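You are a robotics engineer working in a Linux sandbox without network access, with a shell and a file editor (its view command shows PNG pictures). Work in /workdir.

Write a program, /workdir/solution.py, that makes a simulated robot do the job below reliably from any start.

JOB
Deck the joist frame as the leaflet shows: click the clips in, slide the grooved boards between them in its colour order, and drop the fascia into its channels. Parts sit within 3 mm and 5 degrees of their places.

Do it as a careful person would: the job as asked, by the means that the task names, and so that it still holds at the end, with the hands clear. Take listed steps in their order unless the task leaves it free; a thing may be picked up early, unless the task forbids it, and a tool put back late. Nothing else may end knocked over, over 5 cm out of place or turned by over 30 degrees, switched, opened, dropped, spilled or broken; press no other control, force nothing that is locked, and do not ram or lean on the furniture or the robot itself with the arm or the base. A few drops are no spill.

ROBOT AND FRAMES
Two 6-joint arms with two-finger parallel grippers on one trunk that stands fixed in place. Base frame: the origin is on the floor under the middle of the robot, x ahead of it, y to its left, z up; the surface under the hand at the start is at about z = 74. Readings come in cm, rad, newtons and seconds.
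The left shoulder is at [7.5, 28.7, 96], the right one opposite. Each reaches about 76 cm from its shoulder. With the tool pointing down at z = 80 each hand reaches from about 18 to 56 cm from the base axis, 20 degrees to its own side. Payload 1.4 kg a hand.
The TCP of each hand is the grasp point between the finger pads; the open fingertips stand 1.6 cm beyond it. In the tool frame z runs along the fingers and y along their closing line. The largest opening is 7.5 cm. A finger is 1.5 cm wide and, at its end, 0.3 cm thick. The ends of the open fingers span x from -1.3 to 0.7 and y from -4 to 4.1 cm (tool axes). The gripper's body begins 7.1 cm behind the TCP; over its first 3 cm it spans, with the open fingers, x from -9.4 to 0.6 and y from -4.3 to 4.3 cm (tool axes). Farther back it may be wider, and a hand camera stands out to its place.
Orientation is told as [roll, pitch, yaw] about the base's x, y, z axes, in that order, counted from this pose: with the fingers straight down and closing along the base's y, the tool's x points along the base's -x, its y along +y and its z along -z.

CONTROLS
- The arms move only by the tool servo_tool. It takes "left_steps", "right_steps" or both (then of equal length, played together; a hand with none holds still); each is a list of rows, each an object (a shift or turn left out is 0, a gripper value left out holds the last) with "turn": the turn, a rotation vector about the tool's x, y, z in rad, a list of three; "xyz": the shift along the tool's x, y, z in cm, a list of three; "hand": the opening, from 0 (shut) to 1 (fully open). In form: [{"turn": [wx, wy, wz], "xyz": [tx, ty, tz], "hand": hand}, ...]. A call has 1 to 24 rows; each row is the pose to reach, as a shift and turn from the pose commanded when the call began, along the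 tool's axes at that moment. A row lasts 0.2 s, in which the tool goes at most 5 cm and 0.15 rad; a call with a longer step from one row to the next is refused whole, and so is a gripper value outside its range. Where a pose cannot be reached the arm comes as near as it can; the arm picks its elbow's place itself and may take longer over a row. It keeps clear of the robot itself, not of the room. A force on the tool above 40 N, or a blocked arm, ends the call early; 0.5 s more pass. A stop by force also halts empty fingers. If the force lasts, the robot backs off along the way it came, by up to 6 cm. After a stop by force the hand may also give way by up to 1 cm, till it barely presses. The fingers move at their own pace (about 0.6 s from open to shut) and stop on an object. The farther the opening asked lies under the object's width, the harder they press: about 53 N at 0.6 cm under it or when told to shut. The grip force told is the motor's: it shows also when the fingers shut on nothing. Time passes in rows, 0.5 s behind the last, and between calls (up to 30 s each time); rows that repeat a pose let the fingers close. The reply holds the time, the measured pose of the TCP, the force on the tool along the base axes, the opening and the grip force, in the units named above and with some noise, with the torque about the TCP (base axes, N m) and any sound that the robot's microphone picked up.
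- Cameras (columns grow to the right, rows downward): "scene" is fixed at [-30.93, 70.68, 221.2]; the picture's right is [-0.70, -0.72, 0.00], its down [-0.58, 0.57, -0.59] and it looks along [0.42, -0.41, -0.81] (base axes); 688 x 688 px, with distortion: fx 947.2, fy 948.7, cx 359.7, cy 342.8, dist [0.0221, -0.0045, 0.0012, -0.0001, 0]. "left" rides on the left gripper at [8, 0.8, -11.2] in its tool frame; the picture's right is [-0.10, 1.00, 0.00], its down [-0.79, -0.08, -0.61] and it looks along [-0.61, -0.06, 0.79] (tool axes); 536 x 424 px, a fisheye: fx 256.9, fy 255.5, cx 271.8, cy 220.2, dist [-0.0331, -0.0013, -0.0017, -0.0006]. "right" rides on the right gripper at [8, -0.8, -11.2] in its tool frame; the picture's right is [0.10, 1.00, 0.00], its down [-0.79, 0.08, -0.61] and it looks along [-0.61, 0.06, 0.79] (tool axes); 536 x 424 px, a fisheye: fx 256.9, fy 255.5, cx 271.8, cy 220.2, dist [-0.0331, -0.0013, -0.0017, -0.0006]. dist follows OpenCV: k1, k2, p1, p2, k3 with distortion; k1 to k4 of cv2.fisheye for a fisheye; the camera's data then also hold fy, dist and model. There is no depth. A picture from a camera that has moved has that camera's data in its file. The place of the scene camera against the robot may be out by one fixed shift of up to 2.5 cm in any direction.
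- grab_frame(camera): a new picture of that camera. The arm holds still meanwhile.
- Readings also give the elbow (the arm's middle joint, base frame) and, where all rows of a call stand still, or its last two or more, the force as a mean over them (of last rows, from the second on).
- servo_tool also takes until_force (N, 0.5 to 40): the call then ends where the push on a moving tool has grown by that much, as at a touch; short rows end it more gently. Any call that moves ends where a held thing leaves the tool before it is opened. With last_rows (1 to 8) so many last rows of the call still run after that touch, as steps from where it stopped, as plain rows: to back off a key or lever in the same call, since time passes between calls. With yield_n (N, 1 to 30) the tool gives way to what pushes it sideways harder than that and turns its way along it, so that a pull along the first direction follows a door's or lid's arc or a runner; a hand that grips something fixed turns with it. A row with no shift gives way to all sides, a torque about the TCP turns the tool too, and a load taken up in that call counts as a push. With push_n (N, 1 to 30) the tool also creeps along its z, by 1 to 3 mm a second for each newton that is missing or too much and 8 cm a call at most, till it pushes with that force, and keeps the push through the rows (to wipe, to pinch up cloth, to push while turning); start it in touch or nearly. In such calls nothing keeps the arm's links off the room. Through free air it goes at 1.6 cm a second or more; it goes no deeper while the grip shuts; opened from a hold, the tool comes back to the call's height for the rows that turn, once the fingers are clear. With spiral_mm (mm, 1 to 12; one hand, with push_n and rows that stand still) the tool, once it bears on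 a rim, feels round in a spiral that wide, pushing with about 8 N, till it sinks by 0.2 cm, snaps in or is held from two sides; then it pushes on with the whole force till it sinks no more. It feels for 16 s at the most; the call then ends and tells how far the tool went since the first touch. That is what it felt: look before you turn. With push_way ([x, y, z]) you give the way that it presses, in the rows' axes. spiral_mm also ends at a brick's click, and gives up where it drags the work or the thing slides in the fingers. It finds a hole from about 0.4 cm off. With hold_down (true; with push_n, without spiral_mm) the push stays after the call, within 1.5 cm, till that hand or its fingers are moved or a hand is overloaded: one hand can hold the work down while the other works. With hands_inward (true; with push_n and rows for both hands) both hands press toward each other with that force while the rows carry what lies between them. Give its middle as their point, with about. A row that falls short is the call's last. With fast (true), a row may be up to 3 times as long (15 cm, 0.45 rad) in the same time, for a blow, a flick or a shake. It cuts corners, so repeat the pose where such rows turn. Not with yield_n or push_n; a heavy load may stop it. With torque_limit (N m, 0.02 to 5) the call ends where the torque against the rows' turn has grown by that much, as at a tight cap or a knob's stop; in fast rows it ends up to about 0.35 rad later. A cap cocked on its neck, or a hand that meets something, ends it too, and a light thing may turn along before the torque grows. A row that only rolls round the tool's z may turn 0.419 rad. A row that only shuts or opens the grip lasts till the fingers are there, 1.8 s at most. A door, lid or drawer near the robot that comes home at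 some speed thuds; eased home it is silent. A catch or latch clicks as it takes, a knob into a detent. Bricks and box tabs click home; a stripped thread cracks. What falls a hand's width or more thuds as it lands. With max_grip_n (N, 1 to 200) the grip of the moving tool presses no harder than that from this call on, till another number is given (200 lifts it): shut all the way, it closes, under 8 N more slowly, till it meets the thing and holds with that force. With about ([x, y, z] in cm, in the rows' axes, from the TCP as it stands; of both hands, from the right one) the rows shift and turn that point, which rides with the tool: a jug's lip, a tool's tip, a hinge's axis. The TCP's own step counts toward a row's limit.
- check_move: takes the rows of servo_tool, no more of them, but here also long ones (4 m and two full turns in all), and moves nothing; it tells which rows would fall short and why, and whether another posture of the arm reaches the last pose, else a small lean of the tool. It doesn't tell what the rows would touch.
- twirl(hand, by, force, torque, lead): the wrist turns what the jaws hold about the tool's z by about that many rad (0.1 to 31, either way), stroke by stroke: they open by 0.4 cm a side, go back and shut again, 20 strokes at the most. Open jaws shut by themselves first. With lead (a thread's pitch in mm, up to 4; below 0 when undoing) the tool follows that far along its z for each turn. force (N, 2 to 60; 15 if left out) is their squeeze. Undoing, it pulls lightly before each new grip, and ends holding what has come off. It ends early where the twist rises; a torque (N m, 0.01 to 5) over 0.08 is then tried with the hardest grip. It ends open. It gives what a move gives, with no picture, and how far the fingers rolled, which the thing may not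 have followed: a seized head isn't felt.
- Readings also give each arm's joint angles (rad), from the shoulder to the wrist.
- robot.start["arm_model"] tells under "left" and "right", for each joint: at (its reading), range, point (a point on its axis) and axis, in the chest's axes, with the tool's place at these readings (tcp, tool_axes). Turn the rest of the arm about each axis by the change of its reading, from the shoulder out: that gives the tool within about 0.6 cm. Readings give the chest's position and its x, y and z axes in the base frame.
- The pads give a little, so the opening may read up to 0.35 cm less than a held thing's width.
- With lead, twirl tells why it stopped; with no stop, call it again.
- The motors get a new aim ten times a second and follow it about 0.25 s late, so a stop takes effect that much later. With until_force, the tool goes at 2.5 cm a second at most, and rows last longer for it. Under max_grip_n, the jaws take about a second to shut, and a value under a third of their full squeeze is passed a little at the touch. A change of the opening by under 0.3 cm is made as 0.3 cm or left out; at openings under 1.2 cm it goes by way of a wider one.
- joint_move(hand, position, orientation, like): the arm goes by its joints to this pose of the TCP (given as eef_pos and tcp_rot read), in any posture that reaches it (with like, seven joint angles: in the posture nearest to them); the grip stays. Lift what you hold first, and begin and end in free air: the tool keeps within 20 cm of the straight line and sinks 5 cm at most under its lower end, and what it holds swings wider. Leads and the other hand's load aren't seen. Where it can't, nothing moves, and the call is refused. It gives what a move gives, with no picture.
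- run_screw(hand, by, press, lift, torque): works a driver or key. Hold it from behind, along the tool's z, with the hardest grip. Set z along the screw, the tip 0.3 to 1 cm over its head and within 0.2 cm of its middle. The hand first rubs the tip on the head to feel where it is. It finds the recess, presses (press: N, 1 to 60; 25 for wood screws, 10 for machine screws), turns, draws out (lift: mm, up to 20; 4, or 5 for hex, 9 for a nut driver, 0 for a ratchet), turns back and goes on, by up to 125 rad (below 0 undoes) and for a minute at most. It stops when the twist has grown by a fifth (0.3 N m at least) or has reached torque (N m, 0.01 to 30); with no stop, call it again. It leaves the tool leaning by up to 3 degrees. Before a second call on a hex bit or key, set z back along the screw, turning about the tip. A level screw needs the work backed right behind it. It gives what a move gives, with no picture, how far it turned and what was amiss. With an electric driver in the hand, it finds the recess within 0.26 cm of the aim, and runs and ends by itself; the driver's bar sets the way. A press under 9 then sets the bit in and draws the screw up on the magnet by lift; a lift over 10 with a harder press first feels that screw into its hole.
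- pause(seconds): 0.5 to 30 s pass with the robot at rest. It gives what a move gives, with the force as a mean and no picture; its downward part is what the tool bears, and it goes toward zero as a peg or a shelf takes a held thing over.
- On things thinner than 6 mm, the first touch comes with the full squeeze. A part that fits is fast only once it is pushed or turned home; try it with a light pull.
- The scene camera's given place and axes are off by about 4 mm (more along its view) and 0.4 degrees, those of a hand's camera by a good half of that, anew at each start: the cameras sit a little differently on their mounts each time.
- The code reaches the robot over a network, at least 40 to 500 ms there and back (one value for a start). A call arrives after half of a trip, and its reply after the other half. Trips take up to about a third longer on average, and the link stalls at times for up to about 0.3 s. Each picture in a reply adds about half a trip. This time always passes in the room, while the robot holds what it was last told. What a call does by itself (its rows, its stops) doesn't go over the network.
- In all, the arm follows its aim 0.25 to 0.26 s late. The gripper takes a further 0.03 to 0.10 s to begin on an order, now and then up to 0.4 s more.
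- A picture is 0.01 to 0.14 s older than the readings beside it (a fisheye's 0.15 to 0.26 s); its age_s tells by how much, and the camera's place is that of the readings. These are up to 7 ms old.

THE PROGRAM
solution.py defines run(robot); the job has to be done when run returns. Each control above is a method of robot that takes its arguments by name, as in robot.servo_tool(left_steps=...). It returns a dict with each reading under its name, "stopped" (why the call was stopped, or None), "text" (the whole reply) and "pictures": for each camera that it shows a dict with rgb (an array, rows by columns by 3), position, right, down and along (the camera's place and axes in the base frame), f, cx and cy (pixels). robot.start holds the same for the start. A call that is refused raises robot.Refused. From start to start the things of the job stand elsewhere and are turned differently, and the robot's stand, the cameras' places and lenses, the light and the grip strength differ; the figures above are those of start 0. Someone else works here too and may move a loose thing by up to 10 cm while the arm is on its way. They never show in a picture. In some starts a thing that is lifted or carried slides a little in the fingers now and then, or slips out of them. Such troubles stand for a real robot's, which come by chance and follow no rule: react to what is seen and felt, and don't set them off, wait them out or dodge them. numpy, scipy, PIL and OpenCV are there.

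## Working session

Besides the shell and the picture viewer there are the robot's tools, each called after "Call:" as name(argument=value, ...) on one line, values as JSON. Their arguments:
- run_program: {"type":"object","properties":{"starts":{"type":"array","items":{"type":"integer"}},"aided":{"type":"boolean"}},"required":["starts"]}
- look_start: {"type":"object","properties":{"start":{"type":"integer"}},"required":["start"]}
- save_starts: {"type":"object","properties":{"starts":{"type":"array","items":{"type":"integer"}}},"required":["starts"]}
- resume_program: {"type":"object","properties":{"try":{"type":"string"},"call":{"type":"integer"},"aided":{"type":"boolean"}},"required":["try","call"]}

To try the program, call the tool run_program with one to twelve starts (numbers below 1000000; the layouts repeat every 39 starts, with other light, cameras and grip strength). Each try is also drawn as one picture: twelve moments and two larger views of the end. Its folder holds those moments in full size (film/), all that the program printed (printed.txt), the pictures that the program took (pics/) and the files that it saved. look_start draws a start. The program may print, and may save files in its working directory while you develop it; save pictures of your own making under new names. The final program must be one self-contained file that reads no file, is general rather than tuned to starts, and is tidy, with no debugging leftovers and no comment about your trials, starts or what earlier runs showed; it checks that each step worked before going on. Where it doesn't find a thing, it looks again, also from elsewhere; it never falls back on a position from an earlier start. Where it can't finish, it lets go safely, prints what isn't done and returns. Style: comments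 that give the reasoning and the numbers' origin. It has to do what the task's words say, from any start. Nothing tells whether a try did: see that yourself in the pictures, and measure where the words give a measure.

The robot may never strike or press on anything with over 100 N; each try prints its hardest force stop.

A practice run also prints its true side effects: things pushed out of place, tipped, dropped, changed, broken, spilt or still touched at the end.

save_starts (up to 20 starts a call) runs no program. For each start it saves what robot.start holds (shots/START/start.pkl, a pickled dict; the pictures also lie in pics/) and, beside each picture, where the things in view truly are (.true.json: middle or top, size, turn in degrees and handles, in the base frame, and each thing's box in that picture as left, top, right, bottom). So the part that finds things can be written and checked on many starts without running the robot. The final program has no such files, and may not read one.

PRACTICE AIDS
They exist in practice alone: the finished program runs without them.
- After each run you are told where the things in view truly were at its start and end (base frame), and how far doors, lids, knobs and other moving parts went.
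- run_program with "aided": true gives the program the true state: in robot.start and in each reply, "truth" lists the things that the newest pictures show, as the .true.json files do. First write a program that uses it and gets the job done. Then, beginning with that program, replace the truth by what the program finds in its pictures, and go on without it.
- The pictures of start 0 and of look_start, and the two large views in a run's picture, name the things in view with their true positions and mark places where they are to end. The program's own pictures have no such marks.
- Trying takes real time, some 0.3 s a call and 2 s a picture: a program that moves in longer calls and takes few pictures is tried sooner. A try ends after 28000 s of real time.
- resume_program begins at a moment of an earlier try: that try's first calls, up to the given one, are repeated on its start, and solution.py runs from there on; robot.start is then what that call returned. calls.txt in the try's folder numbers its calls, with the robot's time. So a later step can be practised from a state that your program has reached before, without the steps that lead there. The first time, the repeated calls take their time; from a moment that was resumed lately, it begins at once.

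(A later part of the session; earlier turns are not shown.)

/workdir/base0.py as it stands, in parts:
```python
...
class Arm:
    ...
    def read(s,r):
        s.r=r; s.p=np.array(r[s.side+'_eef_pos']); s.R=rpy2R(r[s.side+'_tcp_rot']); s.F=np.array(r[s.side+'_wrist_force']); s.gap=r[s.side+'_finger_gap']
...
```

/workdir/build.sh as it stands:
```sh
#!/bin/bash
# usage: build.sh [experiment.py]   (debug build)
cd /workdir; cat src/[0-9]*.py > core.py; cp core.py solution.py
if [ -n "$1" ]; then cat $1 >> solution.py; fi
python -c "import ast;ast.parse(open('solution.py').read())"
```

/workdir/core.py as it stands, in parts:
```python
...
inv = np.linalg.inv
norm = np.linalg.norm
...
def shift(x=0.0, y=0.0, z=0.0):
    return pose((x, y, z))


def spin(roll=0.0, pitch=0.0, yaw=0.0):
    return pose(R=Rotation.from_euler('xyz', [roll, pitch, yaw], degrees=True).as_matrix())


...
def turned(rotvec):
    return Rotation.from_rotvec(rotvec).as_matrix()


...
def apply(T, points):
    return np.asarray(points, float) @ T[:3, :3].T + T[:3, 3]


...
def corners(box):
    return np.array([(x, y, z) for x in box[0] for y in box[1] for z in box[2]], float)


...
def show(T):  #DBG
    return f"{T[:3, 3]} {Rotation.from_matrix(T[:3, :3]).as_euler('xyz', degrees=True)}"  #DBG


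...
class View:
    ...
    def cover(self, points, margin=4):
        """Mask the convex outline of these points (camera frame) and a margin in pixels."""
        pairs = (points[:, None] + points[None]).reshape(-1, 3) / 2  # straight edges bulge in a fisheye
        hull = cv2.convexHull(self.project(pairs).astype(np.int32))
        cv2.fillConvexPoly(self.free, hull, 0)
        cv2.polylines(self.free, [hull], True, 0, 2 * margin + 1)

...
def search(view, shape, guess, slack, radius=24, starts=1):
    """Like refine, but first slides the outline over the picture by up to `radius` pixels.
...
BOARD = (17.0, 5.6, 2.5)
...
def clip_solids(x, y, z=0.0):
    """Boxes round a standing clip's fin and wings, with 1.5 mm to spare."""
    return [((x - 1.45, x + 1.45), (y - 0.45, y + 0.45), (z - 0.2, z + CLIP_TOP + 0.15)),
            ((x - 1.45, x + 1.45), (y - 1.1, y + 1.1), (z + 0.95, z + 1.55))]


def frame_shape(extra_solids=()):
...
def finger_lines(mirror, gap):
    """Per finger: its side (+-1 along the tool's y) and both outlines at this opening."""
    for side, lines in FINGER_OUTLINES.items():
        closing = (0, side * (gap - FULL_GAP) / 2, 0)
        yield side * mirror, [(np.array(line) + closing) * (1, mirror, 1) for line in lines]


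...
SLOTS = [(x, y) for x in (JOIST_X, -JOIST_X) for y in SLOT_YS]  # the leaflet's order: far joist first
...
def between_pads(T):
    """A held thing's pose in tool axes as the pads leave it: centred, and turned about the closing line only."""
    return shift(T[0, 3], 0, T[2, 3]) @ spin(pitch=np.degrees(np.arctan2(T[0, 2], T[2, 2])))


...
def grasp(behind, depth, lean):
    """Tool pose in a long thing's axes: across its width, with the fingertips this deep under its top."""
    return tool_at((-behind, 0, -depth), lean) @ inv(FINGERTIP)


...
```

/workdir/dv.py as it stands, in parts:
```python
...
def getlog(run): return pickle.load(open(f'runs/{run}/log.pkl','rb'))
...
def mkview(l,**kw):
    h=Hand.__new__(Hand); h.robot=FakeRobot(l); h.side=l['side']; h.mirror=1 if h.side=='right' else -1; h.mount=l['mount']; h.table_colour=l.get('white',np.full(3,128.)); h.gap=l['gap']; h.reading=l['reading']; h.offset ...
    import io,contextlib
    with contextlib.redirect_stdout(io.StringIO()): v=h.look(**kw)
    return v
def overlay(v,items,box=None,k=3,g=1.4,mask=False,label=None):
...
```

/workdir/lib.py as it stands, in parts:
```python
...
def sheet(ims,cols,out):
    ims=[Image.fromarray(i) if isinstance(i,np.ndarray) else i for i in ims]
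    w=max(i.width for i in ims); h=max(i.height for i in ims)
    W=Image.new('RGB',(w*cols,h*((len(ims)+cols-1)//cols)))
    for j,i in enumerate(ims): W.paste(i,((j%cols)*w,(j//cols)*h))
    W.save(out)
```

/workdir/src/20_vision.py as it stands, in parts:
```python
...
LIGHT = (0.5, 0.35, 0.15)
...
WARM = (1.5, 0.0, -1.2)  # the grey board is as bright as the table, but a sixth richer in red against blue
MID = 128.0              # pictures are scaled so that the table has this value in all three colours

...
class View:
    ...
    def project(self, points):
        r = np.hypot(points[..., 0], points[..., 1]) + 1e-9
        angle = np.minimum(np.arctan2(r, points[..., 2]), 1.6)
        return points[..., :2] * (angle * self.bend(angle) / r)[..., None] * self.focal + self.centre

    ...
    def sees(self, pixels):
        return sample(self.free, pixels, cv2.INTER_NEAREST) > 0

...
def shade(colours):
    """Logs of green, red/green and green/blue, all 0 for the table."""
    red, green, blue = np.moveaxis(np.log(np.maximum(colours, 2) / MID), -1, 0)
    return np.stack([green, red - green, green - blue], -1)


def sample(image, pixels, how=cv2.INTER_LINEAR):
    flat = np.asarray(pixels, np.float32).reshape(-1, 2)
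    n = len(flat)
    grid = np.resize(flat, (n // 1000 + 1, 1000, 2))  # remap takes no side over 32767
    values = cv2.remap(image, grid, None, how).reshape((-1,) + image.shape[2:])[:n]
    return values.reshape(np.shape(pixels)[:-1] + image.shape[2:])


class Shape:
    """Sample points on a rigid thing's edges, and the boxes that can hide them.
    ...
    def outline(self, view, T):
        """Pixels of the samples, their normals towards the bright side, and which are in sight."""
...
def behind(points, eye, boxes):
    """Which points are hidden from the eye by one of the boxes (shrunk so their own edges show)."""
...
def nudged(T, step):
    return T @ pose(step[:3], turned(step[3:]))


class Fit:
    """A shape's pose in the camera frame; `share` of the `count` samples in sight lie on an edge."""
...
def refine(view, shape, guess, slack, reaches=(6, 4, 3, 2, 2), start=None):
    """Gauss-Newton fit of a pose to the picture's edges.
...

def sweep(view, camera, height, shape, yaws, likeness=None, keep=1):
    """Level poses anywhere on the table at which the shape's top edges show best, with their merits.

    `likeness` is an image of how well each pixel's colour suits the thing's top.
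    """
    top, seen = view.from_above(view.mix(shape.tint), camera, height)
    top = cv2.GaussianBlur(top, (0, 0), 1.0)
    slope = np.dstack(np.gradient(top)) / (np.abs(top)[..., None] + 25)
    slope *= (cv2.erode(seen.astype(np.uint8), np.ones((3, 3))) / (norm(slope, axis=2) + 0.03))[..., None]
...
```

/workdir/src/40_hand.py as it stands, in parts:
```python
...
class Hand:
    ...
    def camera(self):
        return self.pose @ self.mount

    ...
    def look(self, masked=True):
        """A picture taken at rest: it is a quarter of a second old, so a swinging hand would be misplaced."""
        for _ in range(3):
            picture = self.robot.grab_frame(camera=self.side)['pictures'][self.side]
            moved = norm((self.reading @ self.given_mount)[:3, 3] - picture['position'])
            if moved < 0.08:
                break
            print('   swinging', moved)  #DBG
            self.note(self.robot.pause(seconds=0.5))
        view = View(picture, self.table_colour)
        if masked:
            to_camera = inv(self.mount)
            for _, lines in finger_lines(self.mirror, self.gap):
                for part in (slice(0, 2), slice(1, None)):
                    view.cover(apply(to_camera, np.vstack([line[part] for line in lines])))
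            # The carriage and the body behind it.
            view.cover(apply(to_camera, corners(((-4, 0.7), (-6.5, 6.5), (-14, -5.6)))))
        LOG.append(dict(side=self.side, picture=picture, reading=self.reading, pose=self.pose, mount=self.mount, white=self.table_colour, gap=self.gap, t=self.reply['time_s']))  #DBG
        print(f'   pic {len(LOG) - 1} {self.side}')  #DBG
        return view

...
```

View /workdir/v/a.png

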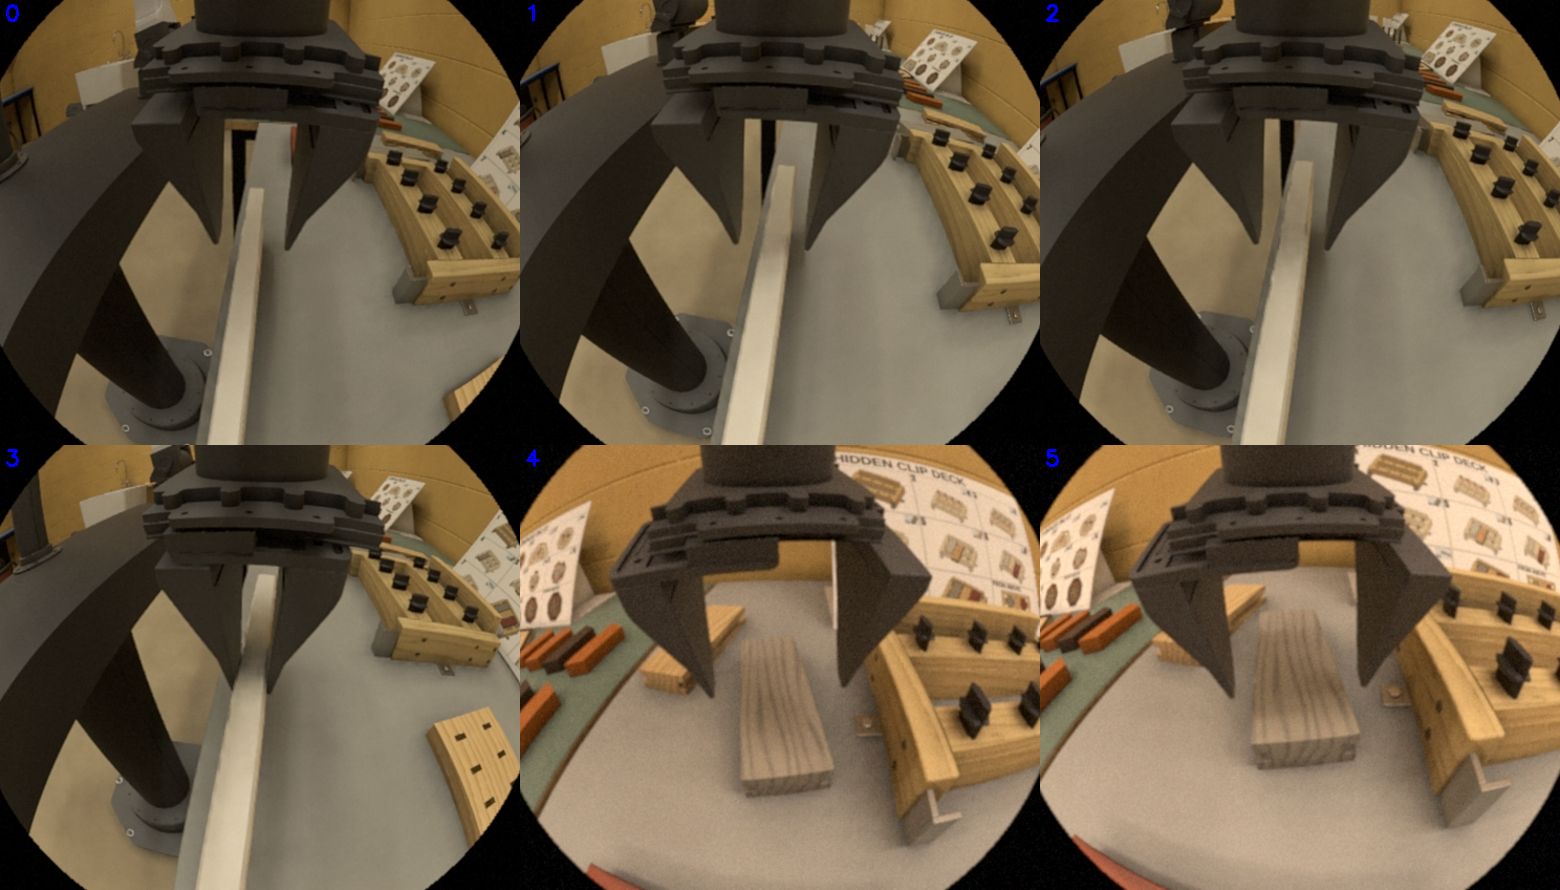

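View /workdir/v/b.png

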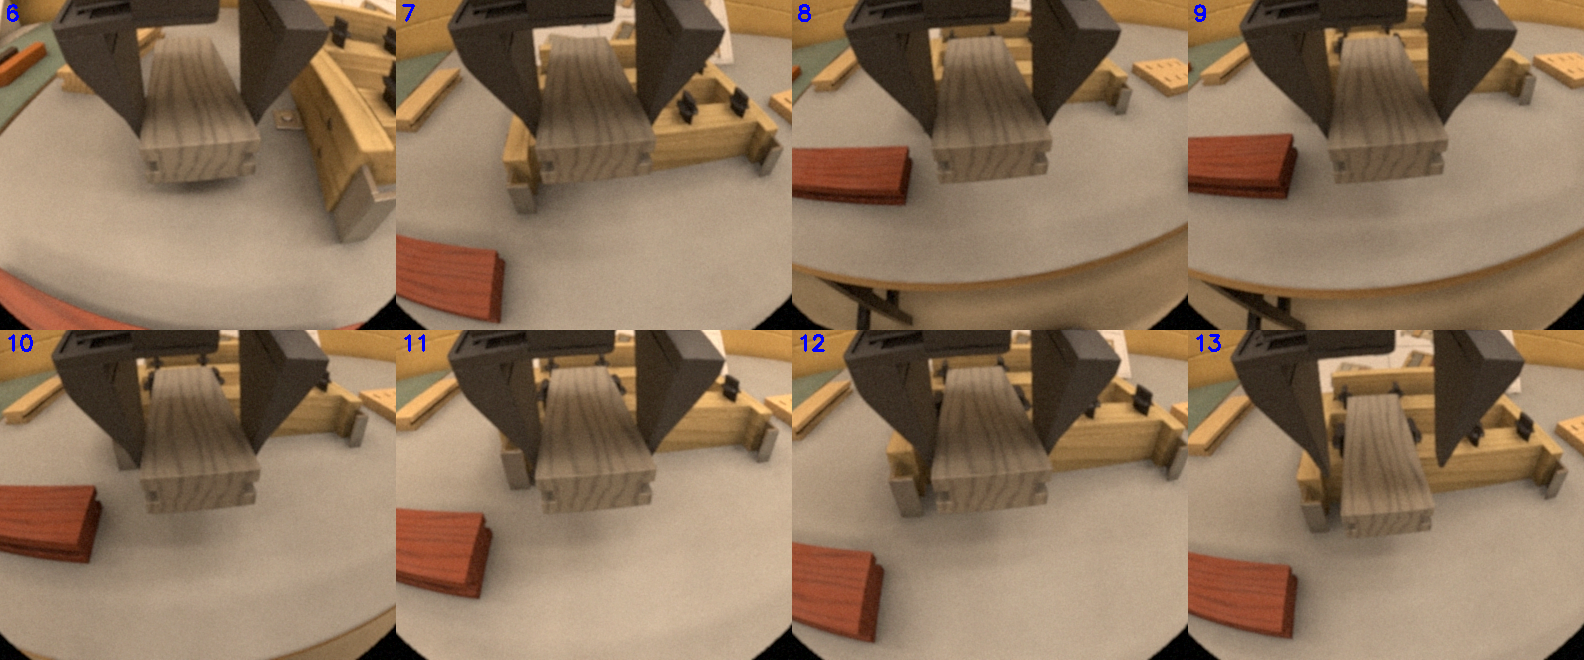

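```bash
cd /workdir && python - <<'E'
p='src/20_vision.py'; s=open(p).read()
s=s.replace('''def sweep(view, camera''','''def box_outline(size, T, solids=()):
    """The edges of a box (axes amid its top) that show when it stands like this before the camera."""
    half, axes, edges = np.array(size) / 2, np.eye(3), []
    middle = -half * axes[2]
    eye = inv(T)[:3, 3] - middle
    for a, b, c in ((0, 1, 2), (0, 2, 1), (1, 2, 0)):
        for sa, sb in ((1, 1), (1, -1), (-1, 1), (-1, -1)):
            spot, run = sa * half[a] * axes[a] + sb * half[b] * axes[b], (half[c] - 0.15) * axes[c]
            way = eye - spot
            # How wide the two faces look (rad; below 0 when turned away). One of under 4 px blurs into its edge.
            widths = np.array([sa * way[a] * size[b], sb * way[b] * size[a]]) / (way @ way)
            if widths.max() > 0 and not 0 < widths.min() < 0.015:
                edges.append((middle + spot - run, middle + spot + run, np.cross(run, way) / norm(np.cross(run, way)),
                              int(np.clip(4 * size[c], 6, 45))))
    return Shape(edges, LIGHT, solids)


def track(view, size, guess, slack, solids=()):
    """Fit a box against any background: its edges are where the colour changes, whichever way.

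    Poses are drawn from the slack, then ever closer round the best ones, and the last are refined.
    """
    hues = cv2.GaussianBlur(shade(view.colour) * HUE_WEIGHTS, (0, 0), 0.8)
    spread, draw = np.r_[slack[:3], np.radians(slack[3:])], np.random.default_rng(0).normal

    def steps(pixels, normals):
        return norm(sample(hues, pixels + 2.5 * normals) - sample(hues, pixels - 2.5 * normals), axis=-1)

    shape = box_outline(size, guess, solids)
    normals = shape.outline(view, guess)[1]
    bare = ~behind(shape.points, inv(guess)[:3, 3], solids)
    best = np.zeros((1, 6))
    for scale, keep in ((1, 30), (0.4, 12), (0.15, 4)):
        tries = np.vstack([best, np.resize(best, (1500, 6)) + scale * draw(size=(1500, 6))])
        moves = tries * spread
        pixels = view.project(apply(guess, shape.points @ turned(moves[:, 3:]).transpose(0, 2, 1) + moves[:, None, :3]))
        # A sample out of sight counts like a doubtful edge, and a far-fetched pose has to be clearly better.
        merit = np.where(view.sees(pixels) & bare, np.tanh(steps(pixels, normals) / 0.15), 0.5).mean(1)
        best = tries[np.argsort(0.002 * (tries ** 2).sum(1) - merit)[:keep]]
    fits = []
    for move in best * spread:
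        T = nudged(guess, move)
        for reaches in ((3, 2), (2, 2)):
            shape = box_outline(size, T, solids)
            pixels, normals, _ = shape.outline(view, T)
            change = sample(view.colour, pixels + 2.5 * normals) - sample(view.colour, pixels - 2.5 * normals)
            change = 3 * change - 2 * change.mean(1, keepdims=True)  # hue counts threefold: grain and shadows leave it alone
            shape.tints = change / (norm(change, axis=1, keepdims=True) + 1e-9) * (steps(pixels, normals) > 0.05)[:, None]
            fit = refine(view, shape, guess, slack, reaches, T)
            T = fit.T
        fits.append(fit)
    return max(fits, key=Fit.hits)


def sweep(view, camera''')
s=s.replace('''MID = 128.0 ''','''HUE_WEIGHTS = np.float32([1, 2, 2])  # for the three parts of a shade
MID = 128.0 ''')
open(p,'w').write(s)
p='src/40_hand.py'; s=open(p).read()
s=s.replace("if moved < 0.08:","if moved < 0.13:")
open(p,'w').write(s)
E
./build.sh; cat > t1.py <<'E'
from dv import *
import time
L=getlog('013_start4'); ims=[]
F=shift(53.25,9.91,79)
held=between_pads(inv(grasp(6,2.0,20)))
for i in range(6,13):
    l=L[i]; v=mkview(l); t=time.time()
    for d in (np.eye(4),shift(.5,0,-.3)@spin(pitch=4)):
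        f=track(v,BOARD,inv(l['mount'])@held@d,(0.5,0.03,0.4,0.3,3,0.3))
        E=inv(held)@l['mount']@f.T
        print(i,f'{f.share:.2f}/{f.count}',show(E),'nose',apply(E,(8.5,0,-2.5)),f'{time.time()-t:.1f}')
    ims.append(overlay(v,[(box_outline(BOARD,f.T),f.T)],(180,120,370,330),2))
sheet(ims,4,'v/a.png')
E
python t1.py
```

```text
Traceback (most recent call last):
  File "/workdir/t1.py", line 7, in <module>
    l=L[i]; v=mkview(l); t=time.time()
              ~~~~~~^^^
  File "/workdir/dv.py", line 11, in mkview
    with contextlib.redirect_stdout(io.StringIO()): v=h.look(**kw)
                                                      ~~~~~~^^^^^^
  File "/workdir/core.py", line 725, in look
    moved = norm((self.reading @ self.given_mount)[:3, 3] - picture['position'])
                                 ^^^^^^^^^^^^^^^^
AttributeError: 'Hand' object has no attribute 'given_mount'
```

View /workdir/v/a.png

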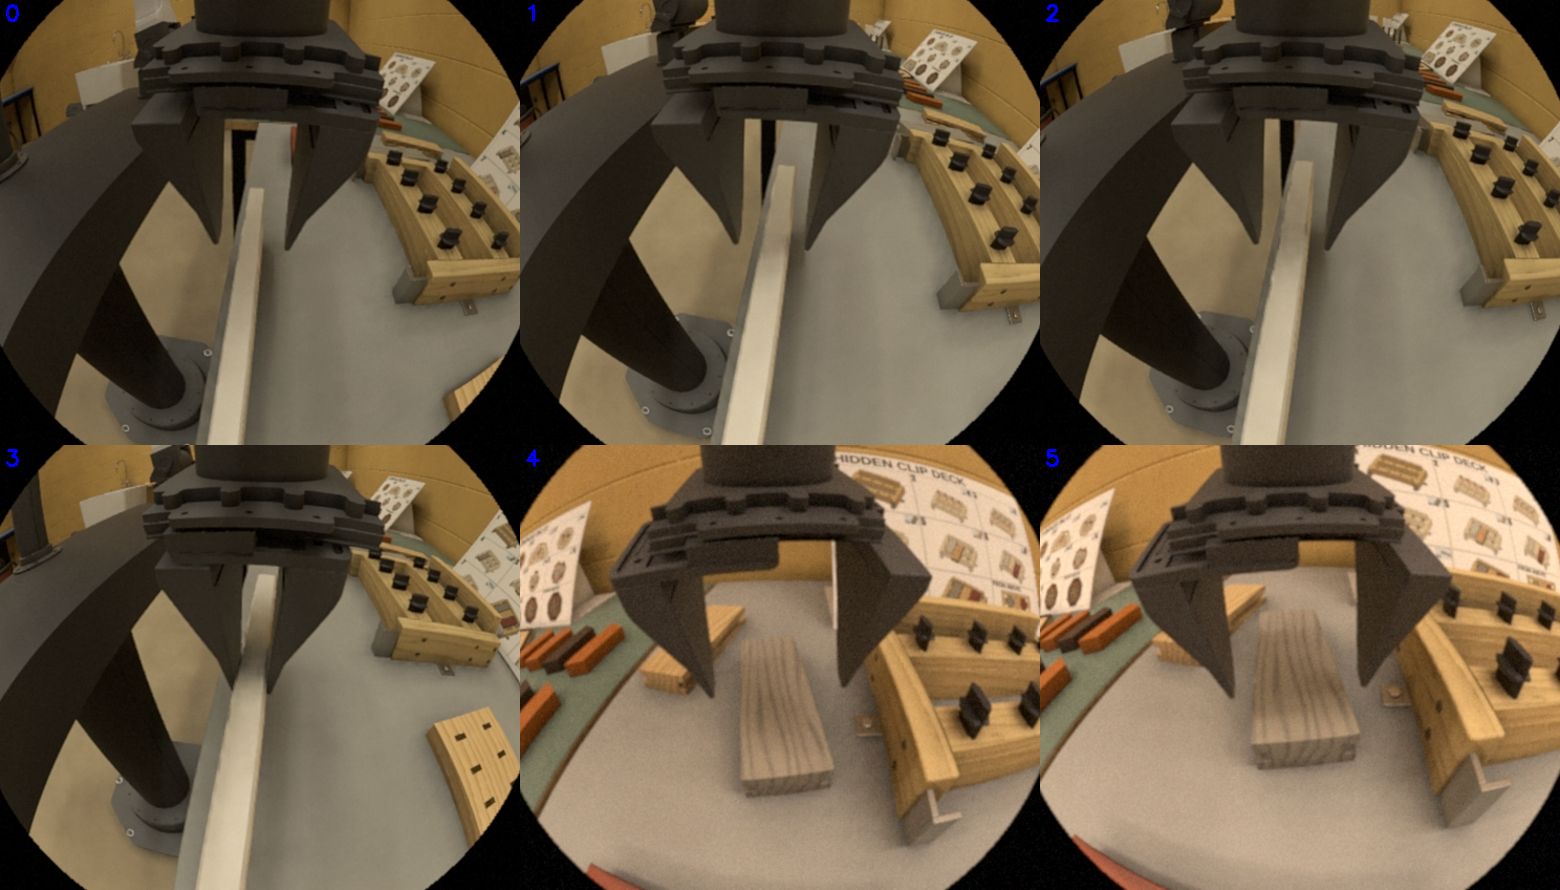

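```bash
cd /workdir && sed -i "s/h.reply={'time_s':0}/h.reply={'time_s':0}; h.given_mount=inv(l['reading'])@camera_pose(l['picture'])/" dv.py && python t1.py
```

```text
6 0.82/83 [ 0.15 -0.04  0.01] [ 0.12 -1.11  0.08] nose [ 8.7  -0.02 -2.32] 0.1
6 0.82/84 [ 0.16 -0.04  0.  ] [ 0.13 -1.08  0.13] nose [ 8.71 -0.01 -2.34] 0.2
7 0.86/78 [ 0.11 -0.    0.07] [ 0.14 -1.31 -0.35] nose [ 8.66 -0.05 -2.23] 0.1
7 0.86/80 [ 0.12 -0.01  0.05] [ 0.11 -1.26 -0.41] nose [ 8.67 -0.06 -2.26] 0.2
8 0.89/84 [ 0.2  -0.04 -0.03] [ 0.2  -1.05  0.26] nose [ 8.74  0.01 -2.38] 0.1
8 0.89/84 [ 0.2  -0.04 -0.04] [ 0.2  -1.02  0.26] nose [ 8.74  0.01 -2.39] 0.2
9 0.87/83 [ 0.14 -0.04  0.01] [ 0.13 -0.96  0.06] nose [ 8.68 -0.02 -2.35] 0.1
9 0.88/83 [ 0.14 -0.04  0.  ] [ 0.11 -0.92  0.04] nose [ 8.68 -0.03 -2.36] 0.2
10 0.90/84 [ 0.11 -0.03  0.04] [ 0.04 -0.97  0.1 ] nose [ 8.65 -0.01 -2.32] 0.1
10 0.92/84 [ 0.11 -0.04  0.02] [ 0.02 -0.9   0.06] nose [ 8.65 -0.03 -2.35] 0.2
11 0.87/83 [ 0.14 -0.04  0.02] [ 0.09 -1.13  0.11] nose [ 8.69 -0.02 -2.31] 0.1
11 0.88/83 [ 0.14 -0.04  0.02] [ 0.08 -1.1   0.1 ] nose [ 8.69 -0.02 -2.32] 0.2
12 0.88/78 [ 0.03 -0.    0.12] [-0.12 -1.11 -0.16] nose [ 8.57 -0.03 -2.21] 0.1
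12 0.88/78 [ 0.04 -0.01  0.1 ] [-0.16 -0.98 -0.21] nose [ 8.58 -0.05 -2.26] 0.2
```

View /workdir/v/a.png

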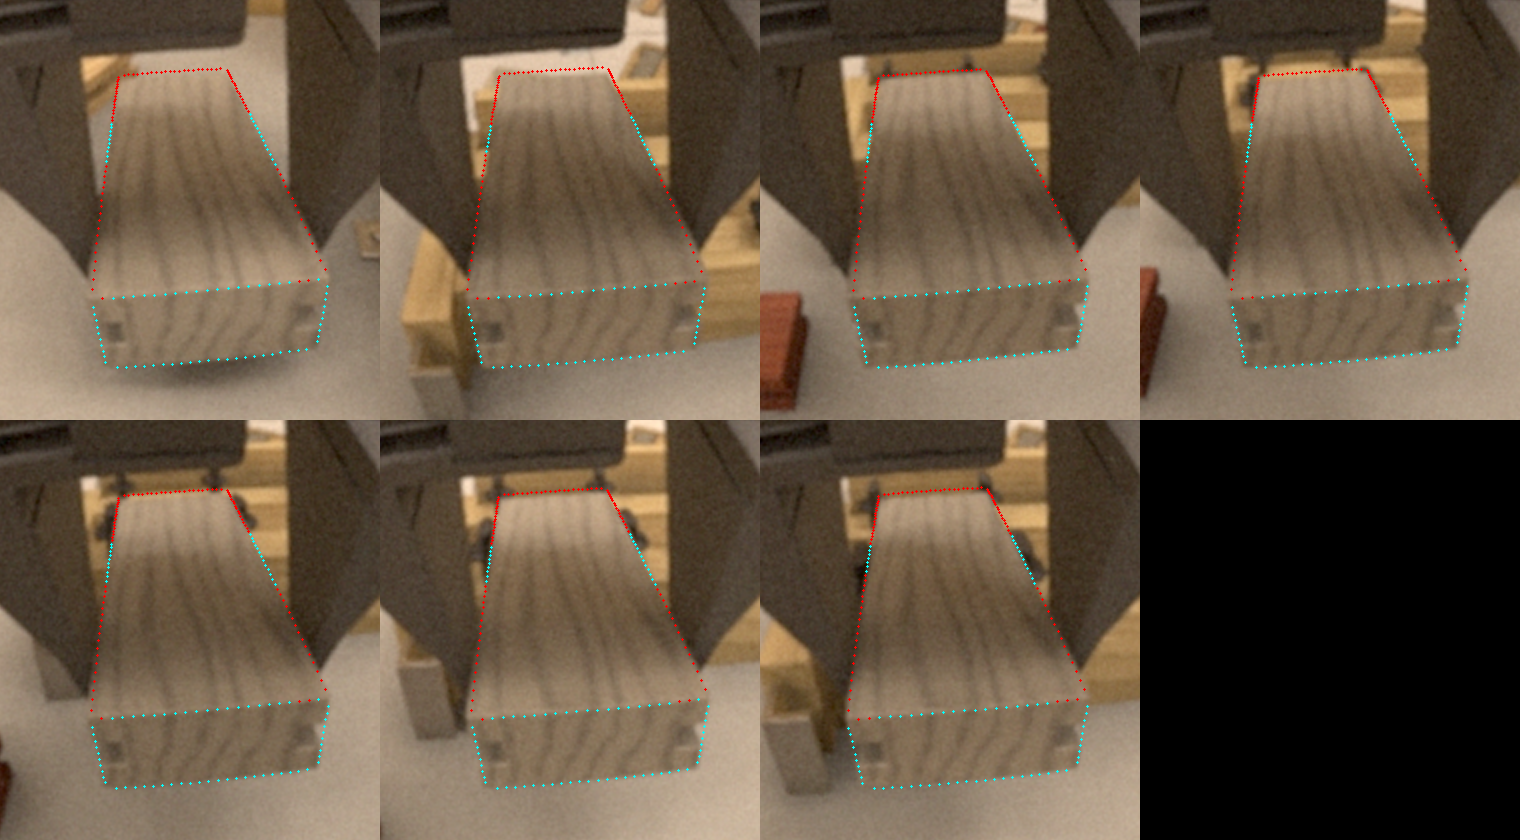

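```bash
cd /workdir && cat > t2.py <<'E'
from dv import *
L=getlog('013_start4'); ims=[]
for i in (4,7,0,3):
    l=L[i]; v=mkview(l); M=inv(l['mount'])
    im=overlay(v,[],None,2,mask=True)[::-1,::-1].copy()
    for z,c in ((-5.0,(255,0,0)),(-5.6,(0,255,0)),(-6.2,(0,255,255)),(-6.8,(255,255,0))):
        for u,w in v.project(apply(M,[(0.7,y,z) for y in np.arange(-6,6.1,.5)])): cv2.circle(im,(int(2*u+1),int(2*w+1)),1,c,-1)
    ims.append(im[200:800,240:840][::-1,::-1])
sheet(ims,2,'v/a.png')
E
python t2.py
```

```text
(no output)
```

View /workdir/v/a.png

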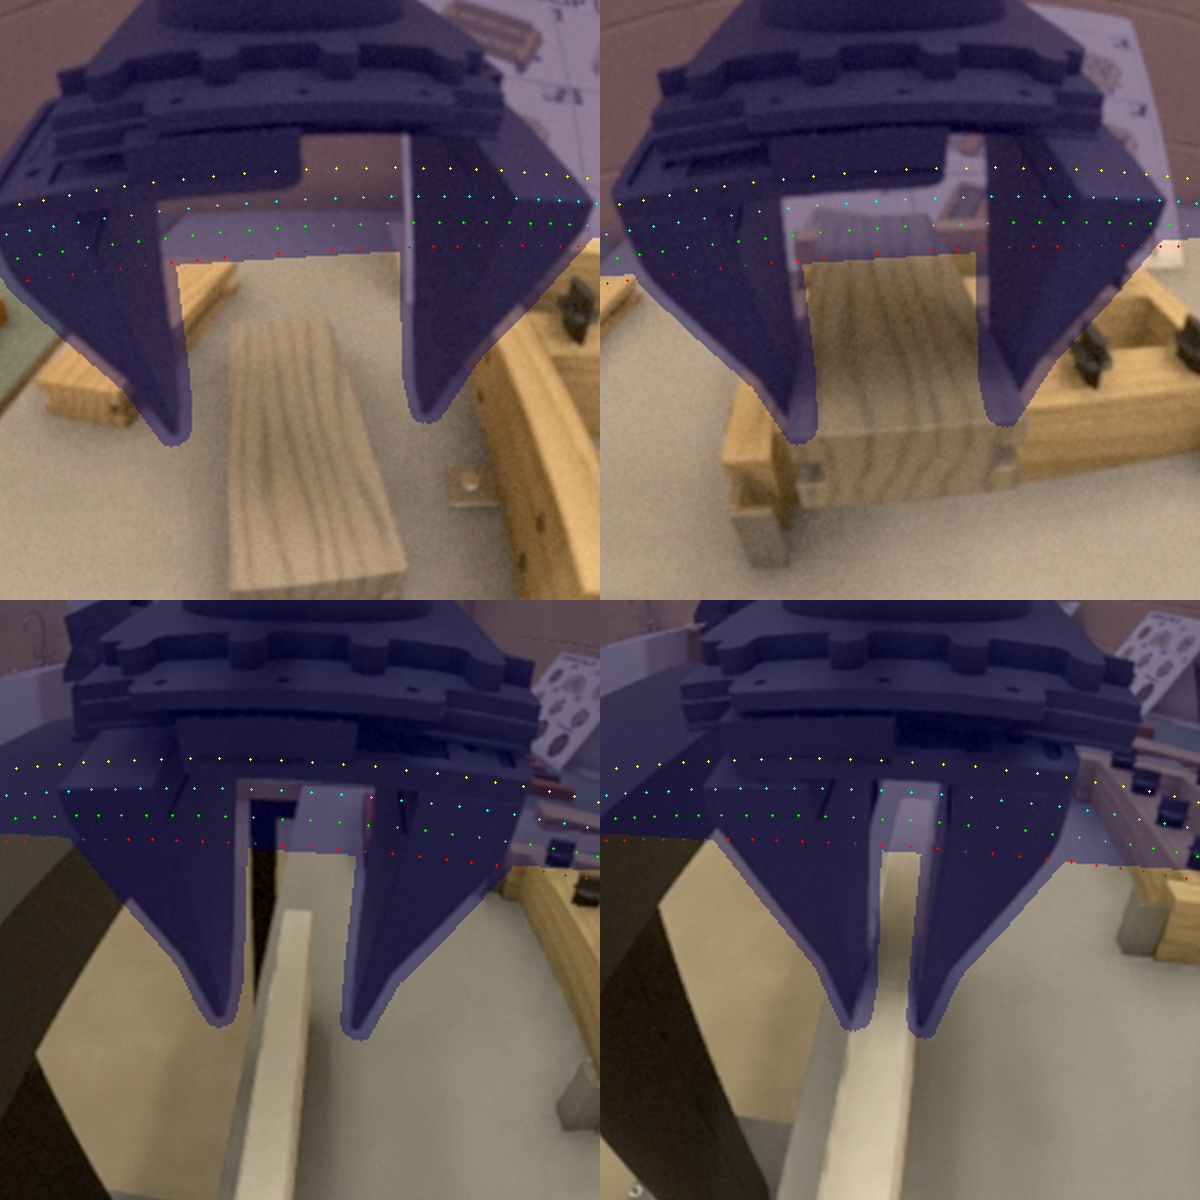

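```bash
cd /workdir && python - <<'E'
p='src/40_hand.py'; s=open(p).read()
s=s.replace('''            for _, lines in finger_lines(self.mirror, self.gap):
                for part in (slice(0, 2), slice(1, None)):
                    view.cover(apply(to_camera, np.vstack([line[part] for line in lines])))
            # The carriage and the body behind it.
            view.cover(apply(to_camera, corners(((-4, 0.7), (-6.5, 6.5), (-14, -5.6)))))
''','''            for side, lines in finger_lines(self.mirror, self.gap):
                for part in (slice(0, 2), slice(1, None)):
                    view.cover(apply(to_camera, np.vstack([line[part] for line in lines])))
                root = ((-5, 0.6), side * (self.gap / 2 + np.array([0.25, 2.4])), (-7.5, -5))
                view.cover(apply(to_camera, corners(root)))
            # The rack and the body behind it, in slices, since the fisheye bends their edge.
            for y in np.arange(-4.8, 4, 1.6):
                view.cover(apply(to_camera, corners(((0, 0.7), (y, y + 1.6), (-14, -6.5)))))
''')
open(p,'w').write(s)
E
./build.sh; python t1.py | awk 'NR%2==1'; python t2.py; cat > t3.py <<'E'
from dv import *
L=getlog('013_start4'); ims=[]
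F=shift(53.25,9.91,79)
solids=[b for s in SLOTS for b in clip_solids(*s)]
for i,size,T in [(0,0,0),(1,0,0),(2,0,0),(4,1,0),(5,1,0)]:
    T=[shift(27.6,-7.37,81.5)@spin(yaw=90.6),shift(54.94,32.28,76.5)@spin(yaw=11.8)][size]; size=[(25.6,1.6,7.5),BOARD][size]
    l=L[i]; v=mkview(l); cam=L[0]['pose']@inv(L[0]['reading'])@l['reading']@l['mount'] if i<3 else l['pose']@l['mount']
    f=search(v,frame_shape(solids),inv(cam)@F,(1,1,1,3,3,3)); c2=F@inv(f.T); print(i,'frame',f'{f.share:.2f}/{f.count}',show(inv(cam)@c2))
    for c,sl in ((c2,(1,1,.2,.5,.5,3)),(cam,(1,1,.7,2,2,4))):
        g=track(v,size,inv(c)@T,sl); print('   ',f'{g.share:.2f}/{g.count}',show(c@g.T))
        if c is c2: ims.append(overlay(v,[(box_outline(size,g.T),g.T),(frame_shape(solids),f.T)],(20,0,400,330),1.4))
sheet(ims,3,'v/b.png')
E
python t3.py
```

```text
6 0.79/138 [ 0.1  -0.04 -0.05] [-0.03 -0.34 -0.08] nose [ 8.62 -0.05 -2.5 ] 0.1
7 0.77/139 [ 0.   -0.04 -0.03] [ 0.05  0.04 -0.37] nose [ 8.5  -0.09 -2.53] 0.1
8 0.93/138 [ 0.2  -0.06 -0.11] [-0.02 -0.44  0.06] nose [ 8.72 -0.05 -2.55] 0.1
9 0.85/138 [ 0.15 -0.04 -0.09] [-0.05 -0.13  0.04] nose [ 8.66 -0.04 -2.57] 0.1
10 0.90/140 [ 0.12 -0.04  0.01] [ 0.03 -0.88  0.01] nose [ 8.66 -0.04 -2.36] 0.1
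11 0.91/138 [ 0.17 -0.06 -0.09] [-0.06 -0.4  -0.06] nose [ 8.69 -0.08 -2.53] 0.1
12 0.87/137 [ 0.01 -0.01 -0.01] [-0.09 -0.02 -0.28] nose [ 8.51 -0.06 -2.51] 0.1
0 frame 0.98/176 [-0.02 -0.13 -0.07] [-0.19 -0.48  0.14]
    0.82/115 [27.44 -7.73 81.43] [ 0.28 -0.15 90.29]
    0.84/166 [27.03 -5.35 79.92] [-1.01 -0.3  90.78]
1 frame 0.97/148 [ 0.28 -0.07  0.08] [-0.15 -0.26  0.27]
    0.83/106 [27.26 -7.47 81.44] [ 0.26  0.26 90.04]
    0.81/152 [27.3  -5.46 80.24] [-1.16  0.61 90.51]
2 frame 0.95/139 [ 0.21 -0.19  0.07] [-0.25 -0.37  0.41]
    0.74/140 [27.25 -7.38 81.33] [-0.08  0.04 90.07]
    0.85/149 [27.19 -5.68 80.33] [-1.49  0.01 90.62]
4 frame 0.89/115 [0.29 0.18 0.1 ] [ 0.43 -0.47  0.09]
    0.90/176 [55.12 32.44 76.41] [-0.21  0.2  11.51]
    0.91/176 [55.06 32.32 76.43] [-0.24 -0.26 11.93]
5 frame 0.84/92 [0.47 0.17 0.2 ] [ 0.42 -0.75  0.05]
    0.85/176 [55.29 32.42 76.38] [ 0.04  0.04 11.33]
    0.85/176 [55.12 32.19 76.48] [ 0.39 -0.39 11.96]
```

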